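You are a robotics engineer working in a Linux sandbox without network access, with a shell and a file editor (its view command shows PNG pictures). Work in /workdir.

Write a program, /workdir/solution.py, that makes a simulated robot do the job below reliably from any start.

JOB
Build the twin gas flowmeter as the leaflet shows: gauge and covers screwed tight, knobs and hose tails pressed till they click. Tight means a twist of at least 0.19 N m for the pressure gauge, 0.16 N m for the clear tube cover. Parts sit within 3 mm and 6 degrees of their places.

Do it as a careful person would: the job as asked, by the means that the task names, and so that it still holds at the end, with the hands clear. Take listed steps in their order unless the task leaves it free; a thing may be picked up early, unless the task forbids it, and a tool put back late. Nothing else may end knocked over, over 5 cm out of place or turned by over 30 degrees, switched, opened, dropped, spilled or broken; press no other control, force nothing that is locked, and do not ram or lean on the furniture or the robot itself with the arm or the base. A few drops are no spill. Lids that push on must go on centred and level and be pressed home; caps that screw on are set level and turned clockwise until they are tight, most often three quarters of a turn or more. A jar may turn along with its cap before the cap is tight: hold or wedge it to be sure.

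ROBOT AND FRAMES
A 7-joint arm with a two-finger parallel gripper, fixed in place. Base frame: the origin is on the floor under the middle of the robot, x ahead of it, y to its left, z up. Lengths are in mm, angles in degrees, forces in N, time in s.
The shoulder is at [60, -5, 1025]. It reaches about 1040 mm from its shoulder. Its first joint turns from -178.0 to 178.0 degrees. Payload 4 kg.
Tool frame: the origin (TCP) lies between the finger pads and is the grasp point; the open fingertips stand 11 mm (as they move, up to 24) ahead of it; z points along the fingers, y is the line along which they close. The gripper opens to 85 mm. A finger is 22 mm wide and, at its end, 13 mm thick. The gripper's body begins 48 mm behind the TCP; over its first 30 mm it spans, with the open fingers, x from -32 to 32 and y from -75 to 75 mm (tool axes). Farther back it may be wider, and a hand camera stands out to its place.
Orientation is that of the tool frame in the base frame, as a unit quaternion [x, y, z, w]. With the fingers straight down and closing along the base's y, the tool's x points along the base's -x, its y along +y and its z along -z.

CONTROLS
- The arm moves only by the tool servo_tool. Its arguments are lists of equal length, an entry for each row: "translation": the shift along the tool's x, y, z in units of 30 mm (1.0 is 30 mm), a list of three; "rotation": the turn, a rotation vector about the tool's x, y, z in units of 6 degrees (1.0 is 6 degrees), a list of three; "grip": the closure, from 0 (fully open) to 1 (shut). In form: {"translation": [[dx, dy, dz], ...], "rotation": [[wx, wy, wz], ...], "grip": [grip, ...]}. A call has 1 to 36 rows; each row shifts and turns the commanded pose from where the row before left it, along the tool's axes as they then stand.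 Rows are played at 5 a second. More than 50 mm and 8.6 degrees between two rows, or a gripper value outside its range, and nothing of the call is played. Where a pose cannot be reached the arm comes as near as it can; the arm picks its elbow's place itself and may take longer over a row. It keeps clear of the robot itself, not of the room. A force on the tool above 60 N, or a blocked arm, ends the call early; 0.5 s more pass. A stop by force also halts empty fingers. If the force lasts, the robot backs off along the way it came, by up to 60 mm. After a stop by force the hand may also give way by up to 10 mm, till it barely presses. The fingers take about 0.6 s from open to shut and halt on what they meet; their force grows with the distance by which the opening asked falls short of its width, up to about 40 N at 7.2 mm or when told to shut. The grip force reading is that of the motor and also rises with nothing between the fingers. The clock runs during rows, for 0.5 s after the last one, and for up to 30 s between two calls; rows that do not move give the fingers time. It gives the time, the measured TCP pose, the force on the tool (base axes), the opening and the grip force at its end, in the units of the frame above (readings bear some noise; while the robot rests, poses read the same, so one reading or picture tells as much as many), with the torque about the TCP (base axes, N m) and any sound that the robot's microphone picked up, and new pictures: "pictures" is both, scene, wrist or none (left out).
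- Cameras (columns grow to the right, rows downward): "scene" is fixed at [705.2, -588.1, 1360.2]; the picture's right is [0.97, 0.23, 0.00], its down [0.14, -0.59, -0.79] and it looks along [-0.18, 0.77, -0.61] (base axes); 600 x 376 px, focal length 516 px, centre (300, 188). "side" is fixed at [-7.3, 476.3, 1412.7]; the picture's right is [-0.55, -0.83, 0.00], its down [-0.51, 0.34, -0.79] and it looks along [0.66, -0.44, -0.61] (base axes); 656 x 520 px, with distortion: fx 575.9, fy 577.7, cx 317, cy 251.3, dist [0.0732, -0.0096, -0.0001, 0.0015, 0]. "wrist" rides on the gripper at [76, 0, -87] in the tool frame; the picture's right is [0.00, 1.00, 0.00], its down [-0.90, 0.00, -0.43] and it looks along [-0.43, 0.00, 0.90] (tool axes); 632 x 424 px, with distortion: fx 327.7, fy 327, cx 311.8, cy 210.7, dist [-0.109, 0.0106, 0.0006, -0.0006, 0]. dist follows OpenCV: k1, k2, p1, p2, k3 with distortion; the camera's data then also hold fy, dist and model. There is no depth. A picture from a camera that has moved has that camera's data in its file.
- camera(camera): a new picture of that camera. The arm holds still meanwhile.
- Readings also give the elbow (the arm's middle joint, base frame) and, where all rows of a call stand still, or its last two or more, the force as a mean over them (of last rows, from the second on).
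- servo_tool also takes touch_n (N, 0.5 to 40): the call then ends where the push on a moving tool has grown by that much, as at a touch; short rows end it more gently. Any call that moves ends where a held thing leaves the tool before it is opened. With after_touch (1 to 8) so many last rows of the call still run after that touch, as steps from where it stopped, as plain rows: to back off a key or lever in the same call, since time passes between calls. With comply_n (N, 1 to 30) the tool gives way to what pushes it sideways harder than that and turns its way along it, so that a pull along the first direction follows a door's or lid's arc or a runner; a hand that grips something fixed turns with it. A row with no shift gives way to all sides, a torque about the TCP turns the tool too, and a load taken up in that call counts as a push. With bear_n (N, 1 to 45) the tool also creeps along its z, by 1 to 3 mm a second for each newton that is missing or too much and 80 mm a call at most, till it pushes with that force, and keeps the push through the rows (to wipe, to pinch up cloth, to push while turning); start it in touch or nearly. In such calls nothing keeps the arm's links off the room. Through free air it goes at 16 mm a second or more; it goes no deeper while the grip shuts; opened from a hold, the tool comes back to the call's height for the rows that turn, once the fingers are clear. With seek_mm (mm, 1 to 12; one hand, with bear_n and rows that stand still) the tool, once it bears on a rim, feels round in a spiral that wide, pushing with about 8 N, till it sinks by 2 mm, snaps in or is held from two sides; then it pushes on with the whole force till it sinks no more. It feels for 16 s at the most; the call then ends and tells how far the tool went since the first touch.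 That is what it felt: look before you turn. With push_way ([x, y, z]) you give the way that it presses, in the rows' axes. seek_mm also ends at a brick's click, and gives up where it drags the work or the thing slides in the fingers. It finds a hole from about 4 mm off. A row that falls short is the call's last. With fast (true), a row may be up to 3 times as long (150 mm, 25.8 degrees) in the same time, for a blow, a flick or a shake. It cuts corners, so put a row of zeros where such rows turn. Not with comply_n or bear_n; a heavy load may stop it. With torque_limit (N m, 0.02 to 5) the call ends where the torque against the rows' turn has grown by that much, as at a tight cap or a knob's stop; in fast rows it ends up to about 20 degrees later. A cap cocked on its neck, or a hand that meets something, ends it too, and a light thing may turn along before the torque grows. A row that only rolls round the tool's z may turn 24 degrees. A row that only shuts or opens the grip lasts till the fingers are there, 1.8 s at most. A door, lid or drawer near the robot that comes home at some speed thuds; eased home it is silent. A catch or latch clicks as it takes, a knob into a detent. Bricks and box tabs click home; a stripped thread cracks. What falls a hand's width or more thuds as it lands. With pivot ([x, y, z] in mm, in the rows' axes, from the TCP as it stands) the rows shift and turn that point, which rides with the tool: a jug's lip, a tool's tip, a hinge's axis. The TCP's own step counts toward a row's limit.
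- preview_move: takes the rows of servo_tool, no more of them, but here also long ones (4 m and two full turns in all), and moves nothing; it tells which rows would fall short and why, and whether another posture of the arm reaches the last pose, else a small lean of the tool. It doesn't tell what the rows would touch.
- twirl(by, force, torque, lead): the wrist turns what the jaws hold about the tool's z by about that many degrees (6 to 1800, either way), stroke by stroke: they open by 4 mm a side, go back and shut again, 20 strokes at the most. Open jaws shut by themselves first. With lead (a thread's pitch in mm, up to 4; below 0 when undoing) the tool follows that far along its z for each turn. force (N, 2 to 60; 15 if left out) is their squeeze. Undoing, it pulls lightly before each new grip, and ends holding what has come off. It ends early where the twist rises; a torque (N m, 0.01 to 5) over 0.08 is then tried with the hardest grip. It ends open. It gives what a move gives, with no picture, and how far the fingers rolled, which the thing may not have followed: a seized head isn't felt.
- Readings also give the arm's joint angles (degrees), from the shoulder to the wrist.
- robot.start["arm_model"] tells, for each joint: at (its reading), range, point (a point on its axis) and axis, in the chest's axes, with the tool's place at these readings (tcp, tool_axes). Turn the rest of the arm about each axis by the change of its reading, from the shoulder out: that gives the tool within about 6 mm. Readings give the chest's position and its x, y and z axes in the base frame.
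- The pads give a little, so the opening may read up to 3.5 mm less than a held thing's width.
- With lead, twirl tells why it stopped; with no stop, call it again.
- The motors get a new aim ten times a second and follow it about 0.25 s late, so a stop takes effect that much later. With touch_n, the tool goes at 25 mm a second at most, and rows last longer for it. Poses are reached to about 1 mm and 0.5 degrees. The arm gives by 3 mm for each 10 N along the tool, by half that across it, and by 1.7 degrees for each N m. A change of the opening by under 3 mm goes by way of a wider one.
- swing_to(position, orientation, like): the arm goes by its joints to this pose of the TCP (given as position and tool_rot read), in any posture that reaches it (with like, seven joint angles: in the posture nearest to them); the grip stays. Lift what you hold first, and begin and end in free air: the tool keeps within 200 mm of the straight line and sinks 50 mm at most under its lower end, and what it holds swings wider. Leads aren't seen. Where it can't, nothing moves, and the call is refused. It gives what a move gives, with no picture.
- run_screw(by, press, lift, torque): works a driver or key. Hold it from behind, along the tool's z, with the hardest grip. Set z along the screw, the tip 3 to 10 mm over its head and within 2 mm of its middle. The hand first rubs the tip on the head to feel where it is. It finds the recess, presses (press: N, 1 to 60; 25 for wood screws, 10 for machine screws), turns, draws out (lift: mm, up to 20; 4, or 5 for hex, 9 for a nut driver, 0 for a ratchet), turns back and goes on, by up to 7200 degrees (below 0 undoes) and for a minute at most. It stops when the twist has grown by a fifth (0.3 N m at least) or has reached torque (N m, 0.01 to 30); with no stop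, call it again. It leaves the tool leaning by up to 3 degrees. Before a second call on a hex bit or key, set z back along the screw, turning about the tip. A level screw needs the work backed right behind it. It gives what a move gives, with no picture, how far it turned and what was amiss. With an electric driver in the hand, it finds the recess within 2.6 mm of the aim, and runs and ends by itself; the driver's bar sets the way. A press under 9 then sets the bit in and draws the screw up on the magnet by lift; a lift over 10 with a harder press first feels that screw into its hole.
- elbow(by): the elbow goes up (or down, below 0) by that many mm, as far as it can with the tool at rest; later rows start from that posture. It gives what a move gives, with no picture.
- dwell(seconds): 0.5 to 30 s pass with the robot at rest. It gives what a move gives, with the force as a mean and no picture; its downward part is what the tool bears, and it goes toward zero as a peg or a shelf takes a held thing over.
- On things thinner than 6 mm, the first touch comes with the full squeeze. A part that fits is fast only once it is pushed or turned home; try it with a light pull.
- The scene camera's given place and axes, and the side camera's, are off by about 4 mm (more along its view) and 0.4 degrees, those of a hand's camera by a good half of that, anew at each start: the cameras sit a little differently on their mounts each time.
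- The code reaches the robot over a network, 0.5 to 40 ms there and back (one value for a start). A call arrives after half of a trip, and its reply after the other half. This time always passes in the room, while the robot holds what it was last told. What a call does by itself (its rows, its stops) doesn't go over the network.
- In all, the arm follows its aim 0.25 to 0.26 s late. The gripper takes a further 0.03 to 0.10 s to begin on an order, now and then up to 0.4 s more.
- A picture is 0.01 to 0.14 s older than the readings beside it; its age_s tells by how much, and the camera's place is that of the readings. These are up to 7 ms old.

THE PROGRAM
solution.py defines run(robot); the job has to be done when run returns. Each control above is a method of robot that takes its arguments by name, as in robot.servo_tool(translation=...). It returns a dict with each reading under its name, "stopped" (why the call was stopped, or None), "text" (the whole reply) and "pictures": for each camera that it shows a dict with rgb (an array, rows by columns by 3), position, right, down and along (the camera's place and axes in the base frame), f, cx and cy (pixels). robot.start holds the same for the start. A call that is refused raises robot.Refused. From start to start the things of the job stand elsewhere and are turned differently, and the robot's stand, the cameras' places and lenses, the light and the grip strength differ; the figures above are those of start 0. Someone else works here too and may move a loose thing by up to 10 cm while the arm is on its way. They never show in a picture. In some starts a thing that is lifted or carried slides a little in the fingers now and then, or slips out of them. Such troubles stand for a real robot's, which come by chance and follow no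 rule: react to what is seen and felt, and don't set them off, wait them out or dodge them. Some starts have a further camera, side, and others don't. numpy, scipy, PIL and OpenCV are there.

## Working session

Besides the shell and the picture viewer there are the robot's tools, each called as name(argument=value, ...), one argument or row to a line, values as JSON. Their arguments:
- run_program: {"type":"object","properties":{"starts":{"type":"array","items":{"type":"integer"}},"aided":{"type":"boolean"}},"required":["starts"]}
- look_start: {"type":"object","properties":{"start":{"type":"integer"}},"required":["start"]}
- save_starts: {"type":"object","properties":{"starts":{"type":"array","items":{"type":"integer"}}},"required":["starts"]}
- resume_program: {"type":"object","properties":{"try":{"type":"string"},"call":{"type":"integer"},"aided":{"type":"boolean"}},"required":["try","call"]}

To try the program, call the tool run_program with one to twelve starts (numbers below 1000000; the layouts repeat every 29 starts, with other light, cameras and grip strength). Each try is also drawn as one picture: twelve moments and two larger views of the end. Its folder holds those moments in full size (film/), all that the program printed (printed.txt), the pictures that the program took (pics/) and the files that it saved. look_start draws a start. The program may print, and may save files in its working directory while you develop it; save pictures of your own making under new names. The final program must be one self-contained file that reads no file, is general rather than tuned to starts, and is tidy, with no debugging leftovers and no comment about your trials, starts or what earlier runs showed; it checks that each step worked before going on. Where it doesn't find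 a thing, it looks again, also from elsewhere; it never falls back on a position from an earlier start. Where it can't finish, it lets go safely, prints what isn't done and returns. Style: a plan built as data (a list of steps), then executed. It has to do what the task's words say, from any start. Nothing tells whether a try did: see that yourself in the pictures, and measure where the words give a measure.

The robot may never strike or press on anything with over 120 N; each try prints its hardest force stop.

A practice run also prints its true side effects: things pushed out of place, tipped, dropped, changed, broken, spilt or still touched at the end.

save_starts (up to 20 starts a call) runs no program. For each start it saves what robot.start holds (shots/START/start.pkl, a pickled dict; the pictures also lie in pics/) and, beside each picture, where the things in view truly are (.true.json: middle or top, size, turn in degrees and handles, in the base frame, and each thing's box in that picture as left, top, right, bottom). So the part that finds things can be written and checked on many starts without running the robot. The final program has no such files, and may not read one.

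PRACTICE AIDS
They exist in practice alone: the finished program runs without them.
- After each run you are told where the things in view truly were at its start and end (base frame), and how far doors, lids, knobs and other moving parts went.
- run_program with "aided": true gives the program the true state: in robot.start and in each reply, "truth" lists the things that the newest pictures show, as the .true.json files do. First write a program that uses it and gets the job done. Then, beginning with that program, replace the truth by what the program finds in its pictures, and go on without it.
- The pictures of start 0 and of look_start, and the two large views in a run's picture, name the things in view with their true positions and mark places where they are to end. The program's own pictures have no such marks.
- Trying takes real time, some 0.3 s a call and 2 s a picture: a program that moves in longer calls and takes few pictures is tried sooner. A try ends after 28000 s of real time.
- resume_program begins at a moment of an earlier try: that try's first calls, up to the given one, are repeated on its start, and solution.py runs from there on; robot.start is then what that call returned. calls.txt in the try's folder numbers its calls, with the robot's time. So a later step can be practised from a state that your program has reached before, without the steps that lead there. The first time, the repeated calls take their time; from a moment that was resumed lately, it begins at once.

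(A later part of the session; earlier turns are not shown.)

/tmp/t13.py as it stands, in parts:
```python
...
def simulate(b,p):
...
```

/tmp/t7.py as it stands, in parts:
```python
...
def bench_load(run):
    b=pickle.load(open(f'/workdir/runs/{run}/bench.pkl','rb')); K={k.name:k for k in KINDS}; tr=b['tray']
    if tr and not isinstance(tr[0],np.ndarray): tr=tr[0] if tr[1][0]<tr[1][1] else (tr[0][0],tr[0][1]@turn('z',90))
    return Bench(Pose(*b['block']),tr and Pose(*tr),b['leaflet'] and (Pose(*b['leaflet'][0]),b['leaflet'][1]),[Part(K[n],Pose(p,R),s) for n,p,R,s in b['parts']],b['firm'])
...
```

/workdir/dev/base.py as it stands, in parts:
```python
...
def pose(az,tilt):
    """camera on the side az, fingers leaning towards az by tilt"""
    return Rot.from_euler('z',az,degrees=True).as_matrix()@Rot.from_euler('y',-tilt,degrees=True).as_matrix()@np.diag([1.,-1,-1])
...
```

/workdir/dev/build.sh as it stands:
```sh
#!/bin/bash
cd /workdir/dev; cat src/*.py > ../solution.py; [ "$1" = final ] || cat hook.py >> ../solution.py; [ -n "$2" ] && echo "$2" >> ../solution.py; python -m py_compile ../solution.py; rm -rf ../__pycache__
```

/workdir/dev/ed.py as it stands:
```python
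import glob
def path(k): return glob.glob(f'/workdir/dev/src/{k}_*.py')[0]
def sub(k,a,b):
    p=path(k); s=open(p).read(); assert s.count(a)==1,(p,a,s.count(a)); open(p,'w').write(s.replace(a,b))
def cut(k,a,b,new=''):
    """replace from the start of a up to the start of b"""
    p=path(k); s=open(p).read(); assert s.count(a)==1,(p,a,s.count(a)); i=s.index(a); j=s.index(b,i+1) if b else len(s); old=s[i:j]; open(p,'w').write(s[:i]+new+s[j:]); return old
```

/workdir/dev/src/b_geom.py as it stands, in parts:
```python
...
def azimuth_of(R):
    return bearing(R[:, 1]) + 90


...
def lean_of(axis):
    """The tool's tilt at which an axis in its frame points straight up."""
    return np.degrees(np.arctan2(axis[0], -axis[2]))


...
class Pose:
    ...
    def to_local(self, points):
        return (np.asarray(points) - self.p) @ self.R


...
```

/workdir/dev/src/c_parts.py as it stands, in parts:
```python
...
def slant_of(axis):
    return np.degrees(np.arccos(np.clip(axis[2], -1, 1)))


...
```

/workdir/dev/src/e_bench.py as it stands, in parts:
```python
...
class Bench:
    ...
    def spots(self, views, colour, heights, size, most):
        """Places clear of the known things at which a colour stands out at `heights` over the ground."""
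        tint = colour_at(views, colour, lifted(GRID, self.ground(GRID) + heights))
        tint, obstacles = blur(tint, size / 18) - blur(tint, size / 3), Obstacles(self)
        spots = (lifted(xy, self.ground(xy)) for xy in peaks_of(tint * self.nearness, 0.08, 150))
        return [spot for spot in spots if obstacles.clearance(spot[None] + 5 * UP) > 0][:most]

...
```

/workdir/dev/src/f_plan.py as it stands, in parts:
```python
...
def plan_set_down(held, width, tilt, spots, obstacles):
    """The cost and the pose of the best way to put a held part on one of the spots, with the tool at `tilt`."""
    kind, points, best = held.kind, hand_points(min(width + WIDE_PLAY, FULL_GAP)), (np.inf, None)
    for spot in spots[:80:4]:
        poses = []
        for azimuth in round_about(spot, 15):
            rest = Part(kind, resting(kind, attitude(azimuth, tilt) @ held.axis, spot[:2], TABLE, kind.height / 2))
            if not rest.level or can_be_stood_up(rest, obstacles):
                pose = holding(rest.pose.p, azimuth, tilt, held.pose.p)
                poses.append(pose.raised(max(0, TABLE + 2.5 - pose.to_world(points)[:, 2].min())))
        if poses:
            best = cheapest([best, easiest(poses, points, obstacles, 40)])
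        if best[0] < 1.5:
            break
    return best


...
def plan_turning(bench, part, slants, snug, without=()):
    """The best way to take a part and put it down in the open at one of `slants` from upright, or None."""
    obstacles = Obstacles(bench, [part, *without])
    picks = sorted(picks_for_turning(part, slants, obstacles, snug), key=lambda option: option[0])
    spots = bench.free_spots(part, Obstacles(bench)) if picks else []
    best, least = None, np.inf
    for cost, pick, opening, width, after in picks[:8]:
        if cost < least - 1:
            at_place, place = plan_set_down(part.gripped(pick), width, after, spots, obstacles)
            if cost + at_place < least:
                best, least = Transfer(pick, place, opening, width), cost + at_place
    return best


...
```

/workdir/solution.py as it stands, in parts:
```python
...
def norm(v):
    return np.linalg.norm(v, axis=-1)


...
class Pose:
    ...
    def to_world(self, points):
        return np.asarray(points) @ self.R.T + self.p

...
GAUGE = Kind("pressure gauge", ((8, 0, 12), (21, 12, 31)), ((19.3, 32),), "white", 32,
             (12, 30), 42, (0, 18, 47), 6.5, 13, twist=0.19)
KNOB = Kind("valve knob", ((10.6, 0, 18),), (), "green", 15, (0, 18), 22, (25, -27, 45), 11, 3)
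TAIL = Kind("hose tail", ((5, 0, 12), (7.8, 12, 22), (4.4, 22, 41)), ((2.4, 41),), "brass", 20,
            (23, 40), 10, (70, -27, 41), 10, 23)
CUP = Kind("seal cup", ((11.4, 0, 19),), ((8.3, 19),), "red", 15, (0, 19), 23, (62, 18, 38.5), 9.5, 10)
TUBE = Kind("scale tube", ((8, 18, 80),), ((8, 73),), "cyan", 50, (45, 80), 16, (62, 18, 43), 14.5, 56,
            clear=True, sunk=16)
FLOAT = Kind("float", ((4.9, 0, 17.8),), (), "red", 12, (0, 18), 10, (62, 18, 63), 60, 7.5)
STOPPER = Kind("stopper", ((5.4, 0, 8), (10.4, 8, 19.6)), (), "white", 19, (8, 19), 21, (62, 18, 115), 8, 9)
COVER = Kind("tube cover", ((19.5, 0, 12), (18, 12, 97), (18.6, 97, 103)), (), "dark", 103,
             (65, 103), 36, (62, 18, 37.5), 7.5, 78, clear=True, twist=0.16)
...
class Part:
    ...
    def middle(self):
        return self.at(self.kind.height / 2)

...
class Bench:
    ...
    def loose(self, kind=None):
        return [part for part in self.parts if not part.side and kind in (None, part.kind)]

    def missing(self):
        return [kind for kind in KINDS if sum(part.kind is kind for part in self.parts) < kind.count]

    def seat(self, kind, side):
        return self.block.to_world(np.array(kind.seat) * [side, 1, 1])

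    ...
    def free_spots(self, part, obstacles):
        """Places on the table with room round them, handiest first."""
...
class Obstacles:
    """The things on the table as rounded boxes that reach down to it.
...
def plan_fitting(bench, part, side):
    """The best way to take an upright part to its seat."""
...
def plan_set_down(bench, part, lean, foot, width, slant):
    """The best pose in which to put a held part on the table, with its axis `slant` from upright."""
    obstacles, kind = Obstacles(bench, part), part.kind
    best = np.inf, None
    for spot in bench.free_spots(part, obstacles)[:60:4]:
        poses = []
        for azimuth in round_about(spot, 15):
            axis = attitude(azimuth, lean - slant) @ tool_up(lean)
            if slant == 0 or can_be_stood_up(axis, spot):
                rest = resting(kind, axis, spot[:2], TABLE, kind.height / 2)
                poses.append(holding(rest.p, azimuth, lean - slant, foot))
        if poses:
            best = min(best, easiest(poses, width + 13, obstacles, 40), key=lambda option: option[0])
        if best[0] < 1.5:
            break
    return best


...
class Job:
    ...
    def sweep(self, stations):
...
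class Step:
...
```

```bash
cd /workdir/dev; python - <<'E'
import sys; sys.path.insert(0,'/workdir/dev')
from ed import *
sub('f','spots = bench.free_spots(part, Obstacles(bench)) if picks else []','spots = bench.free_spots(part, obstacles) if picks else []')
sub('f','''    for spot in spots[:80:4]:
        poses = []''','''    for count, spot in enumerate(spots[:150:3]):
        poses = []''')
sub('f','''        if best[0] < 1.5:
            break''','''        if best[0] < 1.5 + count / 4:
            break''')
E
cat > hook.py <<'E'
# ---- dev hook
import pickle as _pk, time as _tm, traceback as _tb
np.set_printoptions(suppress=True,linewidth=220,precision=2)
_LOG=[]; _S=dict(truth=[],tag='',depth=0,f=open('log.txt','w'),t=0,n=0)
_NAMES={'rubber seal cup':CUP,'scale tube':TUBE,'red float':FLOAT,'white tube stopper':STOPPER,'pressure gauge':GAUGE,'clear tube cover':COVER,'green valve knob':KNOB,'brass hose tail':TAIL}
def _say(*a): print('%6.0f #%d'%(_S['t'],_S['n']),' '*_S['depth'],*a,file=_S['f'],flush=True)
def _ser(p): return (p.kind.name,p.pose.p,p.pose.R,p.side)
def _true(kind,mid):
    C=[t for t in _S['truth'] if _NAMES.get(t['name']) is kind]
    if not C: return ''
    t=min(C,key=lambda t:norm(mid-t['centre'])); return 'err%s t%s'%((mid-t['centre']).round(1),t['tilt'])
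def _fmt(x):
    if isinstance(x,Part): return '<%s %s s%.0f %s>'%(x.kind.name.split()[-1],x.middle.round(),slant_of(x.axis),_true(x.kind,x.middle))
    if isinstance(x,Kind): return x.name.split()[-1]
    if isinstance(x,Pose): return 'P%s az%.0f t%.0f'%(x.p.round(),azimuth_of(x.R),lean_of(x.R[2]))
    if isinstance(x,Transfer): return 'T(%s > %s w%.0f+%.0f %s)'%(_fmt(x.pick),_fmt(x.place),x.width,x.opening-x.width,np.array(x.sweep) if any(x.sweep) else '')
    if isinstance(x,(tuple,list)): return '.' if x and isinstance(x[0],(View,Step,tuple)) else '['+' '.join(_fmt(y) for y in x[:6])+']'
    if isinstance(x,(np.ndarray,float)): return str(np.round(x,2)) if np.size(x)<8 else '..'
    if isinstance(x,(int,str,bool,np.bool_)) or x is None: return str(x)
    return '.'
def _wrap(owner,name,after=None):
    f=owner[name] if isinstance(owner,dict) else getattr(owner,name)
    def g(*a,**k):
        old=_S['tag']; _S['tag']=old+'/'+name; _S['depth']+=1; t=_tm.process_time()
        if name in('study','sight'): _S['m']=[]
        try:
            r=f(*a,**k); _say(name,' '.join(s for s in map(_fmt,a) if s!='.'),'=>',_fmt(r),after(*a) if after else '','(%.0fs)'%(_tm.process_time()-t)); return r
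        except Setback as e:
            if not hasattr(e,'told'): e.told=1; _say(_S['tag'],'SETBACK',e)
            raise
        finally: _S['tag']=old; _S['depth']-=1
    if isinstance(owner,dict): owner[name]=g
    else: setattr(owner,name,g)
    return g
_merit=merit
def merit(v,p): m=_merit(v,p); _S.setdefault('m',[]).append(m); return m
class _Spy:
    def __init__(s,r): s.r=r; s.start=r.start; s.Refused=r.Refused
    def __getattr__(s,n):
        def f(**k):
            j=_S['job']; a=j.arm
            try: o=getattr(s.r,n)(**k)
            except s.Refused as e: _say('  . REFUSED',n,str(e)[:90]); raise
            _S['n']+=1; _S['t']=o.get('t',_S['t'])
            if n=='camera':
                T=o.get('truth') or []; _S['truth']=T['things'] if isinstance(T,dict) else T
                d=dict(o['pictures']['wrist']); d.update(p=a.pose.p,R=a.pose.R,gap=a.gap,truth=_S['truth'],name=_S['tag'],mount=a.optics.mount.copy(),n=_S['n'],
                    held=a.held and _ser(a.held),parts=[_ser(p) for p in j.bench.parts],block=j.bench.block and (j.bench.block.p,j.bench.block.R)); _LOG.append(d)
            elif n!='servo_tool' or o['stopped'] or o.get('heard') or any(w in _S['tag'] for w in('enter','tighten','put_down','nudge')) or _S['tag'].endswith(('screw_on','stroke','take')):
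                P=Pose(np.array(o['position']),Rotation.from_quat(o['tool_rot']).as_matrix())
                _say('  .',n[:5],'foot' if a.held else 'tcp',(P.to_world(a.held.pose.p) if a.held else P.p).round(1),'az%.0f'%azimuth_of(P.R),'F',o['contact_force'],'Tz',o['ft_torque'][2],'gap',o['finger_gap'],'q',np.array(o['joint angles'])[[2,4,5,6]].astype(int),o.get('heard') or '',(o['stopped'] or '')[:70])
            return o
        return f
_init=Job.__init__
def _i(s,r): _S['job']=s; _init(s,r)
Job.__init__=_i
def _cal(j,*a):
    T=[t for d in _LOG for t in d['truth'] if t['name']=='gas block']; b=j.bench.block
    return 'mount %s'%j.arm.optics.mount+(' err %s'%(b.p+4.5*b.R[:,1]-T[0]['centre'])[:2] if T else '')
_mm=lambda *a:'m%.2f'%max(_S['m'])
_after=dict(calibrate=_cal,take_stock=lambda j,*a:'missing %s'%[k.name for k in j.bench.missing()],enter=lambda j,m,*a:'foot-mouth %s'%(j.arm.foot-m),study=_mm,sight=_mm)
_new={}
for _c in (Job,Lookout):
  for _n in [n for n,f in vars(_c).items() if callable(f) and n[0]!='_' and n not in('presenting','look_at','two_looks','has_done','press','lower','let_go','sweep')]: _f=getattr(_c,_n); _new[_f]=_wrap(_c,_n,_after.get(_n))
for _n in ('plan_turning',): _wrap(globals(),_n)
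PLAN=[Step(s.words,_new[s.action],s.kind,s.side) for s in PLAN]
_run=run
def run(robot):
    try: _run(_Spy(robot))
    except Exception: print(_tb.format_exc()[-900:]); _say(_tb.format_exc())
    finally: _pk.dump(_LOG,open('log.pkl','wb'))
_sv=PLAN[0].action
def _sv2(j,*a):
    try: _sv(j,*a)
    finally:
        b=j.bench; t=lambda P:P and (P.p,P.R)
        _pk.dump(dict(block=t(b.block),tray=t(b.tray),leaflet=b.leaflet and (t(b.leaflet[0]),b.leaflet[1]),parts=[_ser(p) for p in b.parts],firm=b.firm),open('bench.pkl','wb'))
PLAN[0]=Step(PLAN[0].words,_sv2)
E
./build.sh dev; python -m pyflakes ../solution.py 2>&1 | head; cat > /tmp/t15.py <<'E'
from t13 import *
for run in ['013_start4','013_start25','013_start18','012_start0'][int(sys.argv[1])::2]:
    b=bench_load(run); o=[]; t0=time.time()
    for st in PLAN[1:]:
        p=b.loose(st.kind)[0]
        if not p.upright: o.append(simulate(b,p))
        tr=plan_fitting(b,p,st.side); o.append(st.kind.name[-4:]+(':FAIL' if not tr else ':t%.0f+%.0f%s'%(lean_of(tr.place.R[2]),tr.opening-tr.width,' sw%d'%(tr.sweep[1]-tr.sweep[0]) if st.kind.twist else '')))
        p.pose=Pose(b.seat(st.kind,st.side),np.eye(3)); p.side=st.side
    print(run,*o,'%.0fs'%(time.time()-t0))
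E
cd /tmp; (python t15.py 0 > o1.txt 2>&1 &  python t15.py 1 > o2.txt 2>&1; wait); cat o1.txt o2.txt
```

```text
python3.13: No module named pyflakes
013_start4 auge:t0+13 sw300 knob:t0+13 knob:t0+13 tail:t0+13 tail:t10+13  cup:t0+13  cup:t0+13 tube:t0+13 tube:t0+13 loat:t5+13 loat:t0+13 pper:t0+13 [1 az22 t-5>az-30 t-5 w21+13 s90] [0 az149 t-30>az-46 t60 w21+13 s0] OK pper:t5+13 over:t0+13 sw300 over:t10+13 sw280 21s
013_start18 auge:t5+13 sw260 knob:t0+13 knob:t5+13 tail:t0+13 tail:t20+13  cup:t0+13  cup:t15+13 tube:t10+13 tube:t20+13 loat:t5+7 loat:t15+13 pper:t0+13 pper:t20+13 over:t5+13 sw300 over:t25+13 sw120 29s
013_start25 auge:t30+13 sw80 knob:t35+13 knob:t45+13 tail:t40+13 tail:t20+13  cup:t40+13  cup:t20+13 tube:t40+13 tube:t15+13 loat:t40+13 loat:t20+13 pper:t40+13 pper:t20+13 over:t45+13 sw60 over:t30+13 sw120 27s
012_start0 auge:t0+13 sw300 knob:t0+13 knob:t0+13 tail:t0+13 tail:t15+13  cup:t0+13  cup:t0+13 tube:t5+13 tube:t0+13 loat:t5+13 loat:t0+13 pper:t10+13 pper:t0+13 over:t10+13 sw240 over:t0+13 sw300 19s
```

run_program(
  starts=[4,5,7,9,18,25],
  aided=true,
)

```text
start 4: the program ran to its end; ended at 1258 s after 717 calls; force stops 0; side effects: none; picture: runs/015_start4/film.png
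truly, at the start (base frame, mm): gas block middle [656.0, 30.0, 768.0], turned -30.0 degrees; rubber seal cup middle [455.0, 479.0, 769.0], turned -21.0 degrees; scale tube middle [516.0, 448.0, 784.0], turned -45.0 degrees; red float middle [513.0, 132.0, 749.0], turned -46.0 degrees; white tube stopper middle [366.0, 224.0, 750.0], turned 133.0 degrees; rubber seal cup middle [450.0, 250.0, 769.0], turned -121.0 degrees; scale tube middle [561.0, 403.0, 784.0], turned -45.0 degrees; red float middle [532.0, 200.0, 749.0], turned -19.0 degrees; white tube stopper middle [418.0, 202.0, 750.0], turned -38.0 degrees; pressure gauge middle [407.0, 293.0, 776.0], turned -45.0 degrees; clear tube cover middle [475.0, 332.0, 811.0], turned -6.0 degrees; green valve knob middle [342.0, 394.0, 769.0], turned 53.0 degrees; brass hose tail middle [466.0, 116.0, 760.0], turned 102.0 degrees; clear tube cover middle [572.0, 347.0, 811.0], turned 26.0 degrees; green valve knob middle [441.0, 424.0, 769.0], turned -108.0 degrees; brass hose tail middle [495.0, 574.0, 760.0], turned 160.0 degrees
truly, at the end (base frame, mm): gas block middle [657.0, 30.0, 768.0], turned -30.0 degrees; rubber seal cup middle [716.0, 10.0, 788.0], turned -64.0 degrees; scale tube middle [609.0, 72.0, 823.0], turned -82.0 degrees; red float middle [608.0, 72.0, 812.0], turned -43.0 degrees; white tube stopper middle [609.0, 72.0, 865.0], turned 105.0 degrees; rubber seal cup middle [609.0, 73.0, 788.0], turned -146.0 degrees; scale tube middle [716.0, 10.0, 823.0], turned -112.0 degrees; red float middle [716.0, 11.0, 812.0], turned 2.0 degrees; white tube stopper middle [716.0, 10.0, 865.0], turned 110.0 degrees; pressure gauge middle [663.0, 42.0, 803.0], turned -75.0 degrees; clear tube cover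 middle [610.0, 73.0, 831.0], turned 178.0 degrees; green valve knob middle [619.0, 15.0, 794.0], turned 0.0 degrees; brass hose tail middle [580.0, 38.0, 802.0], turned 90.0 degrees; clear tube cover middle [717.0, 10.0, 831.0], turned -1.0 degrees; green valve knob middle [662.0, -10.0, 794.0], turned 153.0 degrees; brass hose tail middle [701.0, -33.0, 802.0], turned 104.0 degrees
The flowmeter is built.

start 5: the program ran to its end; ended at 1495 s after 808 calls; force stops 0; side effects: none; picture: runs/015_start5/film.png
truly, at the start (base frame, mm): gas block middle [708.0, 44.0, 768.0], turned 3.0 degrees; rubber seal cup middle [521.0, 376.0, 769.0], turned 14.0 degrees; scale tube middle [551.0, 342.0, 784.0], turned -45.0 degrees; red float middle [335.0, 180.0, 749.0], turned 167.0 degrees; white tube stopper middle [458.0, 58.0, 750.0], turned 104.0 degrees; rubber seal cup middle [351.0, 264.0, 769.0], turned -174.0 degrees; scale tube middle [597.0, 297.0, 784.0], turned -45.0 degrees; red float middle [458.0, 109.0, 749.0], turned 44.0 degrees; white tube stopper middle [430.0, 64.0, 750.0], turned -18.0 degrees; pressure gauge middle [442.0, 187.0, 776.0], turned -45.0 degrees; clear tube cover middle [457.0, 356.0, 811.0], turned -153.0 degrees; green valve knob middle [434.0, 269.0, 769.0], turned -166.0 degrees; brass hose tail middle [388.0, 117.0, 760.0], turned 88.0 degrees; clear tube cover middle [558.0, 187.0, 811.0], turned 147.0 degrees; green valve knob middle [522.0, 129.0, 769.0], turned 81.0 degrees; brass hose tail middle [298.0, 296.0, 760.0], turned -48.0 degrees
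truly, at the end (base frame, mm): gas block middle [708.0, 44.0, 768.0], turned 3.0 degrees; rubber seal cup middle [769.0, 61.0, 788.0], turned -143.0 degrees; scale tube middle [645.0, 53.0, 823.0], turned -75.0 degrees; red float middle [769.0, 61.0, 812.0], turned -96.0 degrees; white tube stopper middle [769.0, 61.0, 865.0], turned 48.0 degrees; rubber seal cup middle [645.0, 53.0, 788.0], turned 152.0 degrees; scale tube middle [768.0, 61.0, 823.0], turned -69.0 degrees; red float middle [644.0, 53.0, 812.0], turned -3.0 degrees; white tube stopper middle [645.0, 53.0, 865.0], turned -7.0 degrees; pressure gauge middle [707.0, 57.0, 803.0], turned -58.0 degrees; clear tube cover middle [769.0, 61.0, 831.0], turned 149.0 degrees; green valve knob middle [735.0, 14.0, 794.0], turned 140.0 degrees; brass hose tail middle [640.0, 8.0, 802.0], turned 71.0 degrees; clear tube cover middle [645.0, 54.0, 831.0], turned 144.0 degrees; green valve knob middle [685.0, 11.0, 794.0], turned 48.0 degrees; brass hose tail middle [780.0, 16.0, 802.0], turned 22.0 degrees
The flowmeter is built.

start 7: the program ran to its end; ended at 2005 s after 1029 calls; force stops 0; side effects: none; picture: runs/015_start7/film.png
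truly, at the start (base frame, mm): gas block middle [827.0, 148.0, 768.0], turned 16.0 degrees; rubber seal cup middle [631.0, 390.0, 769.0], turned -57.0 degrees; scale tube middle [551.0, 484.0, 784.0], turned -45.0 degrees; red float middle [429.0, 542.0, 749.0], turned 126.0 degrees; white tube stopper middle [525.0, 592.0, 750.0], turned -48.0 degrees; rubber seal cup middle [509.0, 260.0, 769.0], turned -79.0 degrees; scale tube middle [597.0, 439.0, 784.0], turned -45.0 degrees; red float middle [610.0, 270.0, 749.0], turned 103.0 degrees; white tube stopper middle [373.0, 260.0, 750.0], turned 66.0 degrees; pressure gauge middle [442.0, 329.0, 776.0], turned -45.0 degrees; clear tube cover middle [420.0, 436.0, 811.0], turned 17.0 degrees; green valve knob middle [479.0, 540.0, 769.0], turned -58.0 degrees; brass hose tail middle [444.0, 198.0, 760.0], turned 73.0 degrees; clear tube cover middle [514.0, 394.0, 811.0], turned 178.0 degrees; green valve knob middle [564.0, 345.0, 769.0], turned 64.0 degrees; brass hose tail middle [340.0, 477.0, 760.0], turned -140.0 degrees
truly, at the end (base frame, mm): gas block middle [827.0, 148.0, 768.0], turned 16.0 degrees; rubber seal cup middle [882.0, 178.0, 788.0], turned -128.0 degrees; scale tube middle [763.0, 143.0, 823.0], turned -79.0 degrees; red float middle [881.0, 178.0, 812.0], turned 8.0 degrees; white tube stopper middle [882.0, 178.0, 865.0], turned -21.0 degrees; rubber seal cup middle [763.0, 143.0, 788.0], turned -37.0 degrees; scale tube middle [882.0, 178.0, 823.0], turned -142.0 degrees; red float middle [762.0, 143.0, 812.0], turned 132.0 degrees; white tube stopper middle [763.0, 143.0, 865.0], turned 142.0 degrees; pressure gauge middle [823.0, 161.0, 803.0], turned -159.0 degrees; clear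 tube cover middle [763.0, 144.0, 831.0], turned -2.0 degrees; green valve knob middle [859.0, 125.0, 794.0], turned -90.0 degrees; brass hose tail middle [768.0, 98.0, 802.0], turned 143.0 degrees; clear tube cover middle [882.0, 178.0, 831.0], turned -163.0 degrees; green valve knob middle [811.0, 111.0, 794.0], turned 17.0 degrees; brass hose tail middle [903.0, 137.0, 802.0], turned -120.0 degrees
The flowmeter is built.

start 9: the program ran to its end; ended at 1504 s after 683 calls; force stops 0; side effects: none; picture: runs/015_start9/film.png
truly, at the start (base frame, mm): gas block middle [808.0, 169.0, 768.0], turned -116.0 degrees; rubber seal cup middle [558.0, 289.0, 769.0], turned 126.0 degrees; scale tube middle [599.0, 445.0, 784.0], turned -47.0 degrees; red float middle [711.0, 314.0, 749.0], turned -8.0 degrees; white tube stopper middle [763.0, 388.0, 750.0], turned -73.0 degrees; rubber seal cup middle [556.0, 376.0, 769.0], turned 154.0 degrees; scale tube middle [642.0, 398.0, 784.0], turned -47.0 degrees; red float middle [321.0, 300.0, 749.0], turned -123.0 degrees; white tube stopper middle [512.0, 160.0, 750.0], turned -11.0 degrees; pressure gauge middle [483.0, 295.0, 776.0], turned -47.0 degrees; clear tube cover middle [514.0, 442.0, 811.0], turned -154.0 degrees; green valve knob middle [406.0, 369.0, 769.0], turned -47.0 degrees; brass hose tail middle [330.0, 434.0, 760.0], turned -101.0 degrees; clear tube cover middle [611.0, 337.0, 811.0], turned 23.0 degrees; green valve knob middle [551.0, 212.0, 769.0], turned -47.0 degrees; brass hose tail middle [697.0, 58.0, 760.0], turned -6.0 degrees
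truly, at the end (base frame, mm): gas block middle [809.0, 168.0, 768.0], turned -116.0 degrees; rubber seal cup middle [793.0, 107.0, 789.0], turned 58.0 degrees; scale tube middle [793.0, 107.0, 823.0], turned -64.0 degrees; red float middle [711.0, 314.0, 749.0], turned -8.0 degrees; white tube stopper middle [763.0, 388.0, 750.0], turned -73.0 degrees; rubber seal cup middle [848.0, 218.0, 789.0], turned 68.0 degrees; scale tube middle [848.0, 218.0, 823.0], turned -24.0 degrees; red float middle [321.0, 300.0, 749.0], turned -123.0 degrees; white tube stopper middle [512.0, 160.0, 750.0], turned -11.0 degrees; pressure gauge middle [821.0, 162.0, 803.0], turned -149.0 degrees; clear tube cover middle [514.0, 442.0, 811.0], turned -154.0 degrees; green valve knob middle [791.0, 205.0, 794.0], turned -53.0 degrees; brass hose tail middle [811.0, 245.0, 802.0], turned -66.0 degrees; clear tube cover middle [611.0, 337.0, 811.0], turned 23.0 degrees; green valve knob middle [769.0, 160.0, 794.0], turned -103.0 degrees; brass hose tail middle [749.0, 120.0, 802.0], turned -2.0 degrees
drop the left float into its tube: the float cannot be reached
drop the left float into its tube: the float cannot be reached
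drop the left float into its tube: the float cannot be reached
drop the left float into its tube: the float cannot be reached
drop the left float into its tube: the float cannot be reached
Not done: drop the left float into its tube; drop the right float into its tube; put the stopper on the left tube; put the stopper on the right tube; screw the left tube cover tight; screw the right tube cover tight

start 18: the program ran to its end; ended at 1633 s after 847 calls; force stops 0; side effects: none; picture: runs/015_start18/film.png
truly, at the start (base frame, mm): gas block middle [746.0, 115.0, 768.0], turned 8.0 degrees; rubber seal cup middle [612.0, 365.0, 769.0], turned -37.0 degrees; scale tube middle [622.0, 413.0, 784.0], turned -45.0 degrees; red float middle [390.0, 289.0, 749.0], turned 166.0 degrees; white tube stopper middle [475.0, 447.0, 750.0], turned 150.0 degrees; rubber seal cup middle [626.0, 260.0, 769.0], turned 95.0 degrees; scale tube middle [667.0, 368.0, 784.0], turned -45.0 degrees; red float middle [409.0, 273.0, 749.0], turned -49.0 degrees; white tube stopper middle [378.0, 248.0, 750.0], turned 31.0 degrees; pressure gauge middle [513.0, 258.0, 776.0], turned -45.0 degrees; clear tube cover middle [560.0, 327.0, 811.0], turned 26.0 degrees; green valve knob middle [588.0, 195.0, 769.0], turned 173.0 degrees; brass hose tail middle [635.0, 514.0, 760.0], turned -174.0 degrees; clear tube cover middle [713.0, 318.0, 811.0], turned -45.0 degrees; green valve knob middle [640.0, 335.0, 769.0], turned 63.0 degrees; brass hose tail middle [517.0, 498.0, 760.0], turned -66.0 degrees
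truly, at the end (base frame, mm): gas block middle [746.0, 115.0, 768.0], turned 8.0 degrees; rubber seal cup middle [806.0, 137.0, 788.0], turned -121.0 degrees; scale tube middle [682.0, 119.0, 823.0], turned -69.0 degrees; red float middle [806.0, 137.0, 812.0], turned -87.0 degrees; white tube stopper middle [806.0, 137.0, 865.0], turned 157.0 degrees; rubber seal cup middle [682.0, 119.0, 788.0], turned 82.0 degrees; scale tube middle [806.0, 137.0, 823.0], turned -31.0 degrees; red float middle [682.0, 119.0, 812.0], turned 26.0 degrees; white tube stopper middle [682.0, 119.0, 865.0], turned 4.0 degrees; pressure gauge middle [744.0, 128.0, 803.0], turned -60.0 degrees; clear tube cover middle [683.0, 119.0, 831.0], turned 10.0 degrees; green valve knob middle [726.0, 80.0, 794.0], turned -170.0 degrees; brass hose tail middle [820.0, 94.0, 802.0], turned 150.0 degrees; clear tube cover middle [805.0, 137.0, 831.0], turned -53.0 degrees; green valve knob middle [775.0, 87.0, 794.0], turned 43.0 degrees; brass hose tail middle [681.0, 74.0, 802.0], turned -106.0 degrees
The flowmeter is built.

start 25: the program ran to its end; ended at 2038 s after 1079 calls; force stops 0; side effects: none; picture: runs/015_start25/film.png
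truly, at the start (base frame, mm): gas block middle [892.0, 50.0, 768.0], turned 170.0 degrees; rubber seal cup middle [516.0, 283.0, 769.0], turned 136.0 degrees; scale tube middle [622.0, 334.0, 784.0], turned -48.0 degrees; red float middle [515.0, 446.0, 749.0], turned 142.0 degrees; white tube stopper middle [776.0, 297.0, 750.0], turned -171.0 degrees; rubber seal cup middle [679.0, 204.0, 769.0], turned -129.0 degrees; scale tube middle [664.0, 286.0, 784.0], turned -48.0 degrees; red float middle [457.0, 371.0, 749.0], turned 62.0 degrees; white tube stopper middle [709.0, -27.0, 750.0], turned -51.0 degrees; pressure gauge middle [504.0, 185.0, 776.0], turned -48.0 degrees; clear tube cover middle [574.0, 382.0, 811.0], turned -48.0 degrees; green valve knob middle [632.0, 226.0, 769.0], turned -116.0 degrees; brass hose tail middle [435.0, 395.0, 760.0], turned 6.0 degrees; clear tube cover middle [570.0, 296.0, 811.0], turned 52.0 degrees; green valve knob middle [595.0, 145.0, 769.0], turned -103.0 degrees; brass hose tail middle [430.0, 147.0, 760.0], turned -6.0 degrees
truly, at the end (base frame, mm): gas block middle [892.0, 50.0, 768.0], turned 170.0 degrees; rubber seal cup middle [829.0, 48.0, 788.0], turned 170.0 degrees; scale tube middle [828.0, 48.0, 823.0], turned -121.0 degrees; red float middle [951.0, 27.0, 812.0], turned 174.0 degrees; white tube stopper middle [951.0, 27.0, 865.0], turned -147.0 degrees; rubber seal cup middle [951.0, 27.0, 788.0], turned 146.0 degrees; scale tube middle [951.0, 27.0, 823.0], turned -116.0 degrees; red float middle [829.0, 47.0, 812.0], turned -19.0 degrees; white tube stopper middle [828.0, 48.0, 865.0], turned -98.0 degrees; pressure gauge middle [890.0, 37.0, 803.0], turned -5.0 degrees; clear tube cover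 middle [951.0, 26.0, 831.0], turned -29.0 degrees; green valve knob middle [922.0, 77.0, 794.0], turned -172.0 degrees; brass hose tail middle [967.0, 69.0, 802.0], turned 39.0 degrees; clear tube cover middle [829.0, 47.0, 831.0], turned -18.0 degrees; green valve knob middle [873.0, 85.0, 794.0], turned 119.0 degrees; brass hose tail middle [829.0, 93.0, 802.0], turned 69.0 degrees
The flowmeter is built.
```

```bash
cd /workdir/dev; ./lg 015_start9 'study|find_missing|SETBACK|plan_turn|take_stock|inspect' 150 | head -50; cat > /tmp/t16.py <<'E'
from t13 import *
b=bench_load('015_start9')
for p in b.parts: print(p.kind.name,p.middle.round(),slant_of(p.axis))
print(b.tray.to_local(np.array([[711,314,740.]])),b.leaflet[0].to_local(np.array([[711,314,749.],[763,388,750]])),b.leaflet[1])
E
cd /tmp; python t16.py
```

```text
 89 #54 study <tube [598. 445. 784.] s0 err[-0.6 -0. 0.] t0> => <tube [599. 445. 784.] s0 err[-0. -0.3 0.] t0> m0.48 (4s)
 115 #63 study <stopper [762. 388. 750.] s0 err[-0.5 -0.1 -0.2] t0> => <stopper [763. 389. 750.] s0 err[0.4 0.6 -0.2] t0> m0.68 (2s)
 129 #71 study <stopper [512. 160. 750.] s0 err[-0.4 0.3 -0.2] t0> => <stopper [513. 160. 750.] s0 err[0.6 0.1 -0.2] t0> m0.50 (1s)
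 129 #71 find_missing (22s)
 382 #200 inspect gauge 1 => <gauge [820. 163. 802.] s0 err[-1.2 0.7 -1.1] t0> (1s)
 452 #236 inspect knob -1 => <knob [791. 204. 794.] s0 err[0.4 -0.9 -0.4] t0> (1s)
 525 #271 inspect knob 1 => <knob [769. 160. 794.] s1 err[-0.2 -0. 0.2] t0> (1s)
 590 #305 inspect tail -1 => <tail [811. 246. 802.] s1 err[0.1 0.5 -0.3] t0> (1s)
 641 #337 inspect tail 1 => <tail [749. 120. 801.] s1 err[0.3 0.1 -0.6] t0> (1s)
 710 #376 inspect cup -1 => <cup [848. 218. 788.] s0 err[-0. 0. -0.8] t0> (1s)
 782 #411 inspect cup 1 => <cup [794. 107. 787.] s0 err[-0.1 0. -1.9] t0> (1s)
 846 #446 inspect tube -1 => <tube [848. 218. 822.] s0 err[-0.3 0.3 -0.8] t0> (1s)
 914 #481 inspect tube 1 => <tube [793. 107. 821.] s0 err[-0.2 0.1 -2.] t0> (1s)
 914 #481 plan_turning <float [711. 314. 749.] s0 err[-0.2 0.2 -0.1] t0> [0] False (8s)
 914 #481 plan_turning <float [711. 314. 749.] s0 err[-0.2 0.2 -0.1] t0> [90 -90] False (1s)
 914 #481 plan_turning <float [711. 314. 749.] s0 err[-0.2 0.2 -0.1] t0> [0 90 -90 180] True (21s)
 914 #481 plan_turning <float [711. 314. 749.] s0 err[-0.2 0.2 -0.1] t0> [0 90 -90 180] True (20s)
 914 #481 plan_turning <float [711. 314. 749.] s0 err[-0.2 0.2 -0.1] t0> [0 90 -90 180] True (18s)
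 914 #481 plan_turning <float [711. 314. 749.] s0 err[-0.2 0.2 -0.1] t0> [0 90 -90 180] True (17s)
 914 #481 /drop_in/bring/turn_over SETBACK the float cannot be reached
 1032 #522 inspect tube -1 => <tube [849. 218. 821.] s0 err[0.6 0.3 -2.] t0> (2s)
 1053 #531 inspect tube 1 => <tube [793. 107. 821.] s0 err[-0.4 0.1 -2.] t0> (1s)
 1053 #531 take_stock => . missing [] (6s)
 1053 #531 find_missing
 1053 #531 plan_turning <float [711. 314. 749.] s0 err[-0.2 0.2 -0.1] t0> [0] False (9s)
 1053 #531 plan_turning <float [711. 314. 749.] s0 err[-0.2 0.2 -0.1] t0> [90 -90] False (1s)
 1053 #531 plan_turning <float [711. 314. 749.] s0 err[-0.2 0.2 -0.1] t0> [0 90 -90 180] True (21s)
 1053 #531 plan_turning <float [711. 314. 749.] s0 err[-0.2 0.2 -0.1] t0> [0 90 -90 180] True (20s)
 1053 #531 plan_turning <float [711. 314. 749.] s0 err[-0.2 0.2 -0.1] t0> [0 90 -90 180] True (18s)
 1053 #531 plan_turning <float [711. 314. 749.] s0 err[-0.2 0.2 -0.1] t0> [0 90 -90 180] True (16s)
 1053 #531 /drop_in/bring/turn_over SETBACK the float cannot be reached
 1172 #572 inspect tube -1 => <tube [848. 218. 821.] s0 err[0.2 -0. -1.5] t0> (1s)
 1192 #581 inspect tube 1 => <tube [793. 107. 823.] s0 err[-0.1 -0.1 -0.1] t0> (1s)
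 1192 #581 take_stock => . missing [] (6s)
 1192 #581 find_missing
 1192 #581 plan_turning <float [711. 314. 749.] s0 err[-0.2 0.2 -0.1] t0> [0] False (7s)
 1192 #581 plan_turning <float [711. 314. 749.] s0 err[-0.2 0.2 -0.1] t0> [90 -90] False (1s)
 1192 #581 plan_turning <float [711. 314. 749.] s0 err[-0.2 0.2 -0.1] t0> [0 90 -90 180] True (18s)
 1192 #581 plan_turning <float [711. 314. 749.] s0 err[-0.2 0.2 -0.1] t0> [0 90 -90 180] True (20s)
 1192 #581 plan_turning <float [711. 314. 749.] s0 err[-0.2 0.2 -0.1] t0> [0 90 -90 180] True (17s)
 1192 #581 plan_turning <float [711. 314. 749.] s0 err[-0.2 0.2 -0.1] t0> [0 90 -90 180] True (17s)
 1192 #581 /drop_in/bring/turn_over SETBACK the float cannot be reached
 1312 #622 inspect tube -1 => <tube [848. 218. 821.] s1 err[0.2 0.1 -2.] t0> (1s)
 1333 #631 inspect tube 1 => <tube [793. 107. 821.] s0 err[-0.2 0.4 -1.9] t0> (1s)
 1333 #631 take_stock => . missing [] (6s)
 1333 #631 find_missing
 1333 #631 plan_turning <float [711. 314. 749.] s0 err[-0.2 0.2 -0.1] t0> [0] False (7s)
 1333 #631 plan_turning <float [711. 314. 749.] s0 err[-0.2 0.2 -0.1] t0> [90 -90] False (1s)
 1333 #631 plan_turning <float [711. 314. 749.] s0 err[-0.2 0.2 -0.1] t0> [0 90 -90 180] True (19s)
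 1333 #631 plan_turning <float [711. 314. 749.] s0 err[-0.2 0.2 -0.1] t0> [0 90 -90 180] True (18s)
tube cover [611. 338. 812.] 0.0
tube cover [514. 442. 812.] 0.0
scale tube [642. 398. 784.] 0.0
scale tube [599. 445. 784.] 0.0
hose tail [330. 435. 760.] 0.0
hose tail [696.  58. 760.] 0.0
pressure gauge [482. 295. 776.] 0.0
stopper [763. 389. 750.] 0.0
stopper [513. 160. 750.] 0.0
seal cup [557. 289. 770.] 0.0
seal cup [556. 376. 770.] 0.0
valve knob [405. 370. 769.] 0.0
valve knob [550. 212. 769.] 0.0
float [321. 301. 749.] 0.0
float [711. 314. 749.] 0.0
[[  89.19 -140.64    0.  ]] [[   2.69 -147.38  108.13]
 [ -13.26  -96.97   34.75]] 231.96700414492506
```

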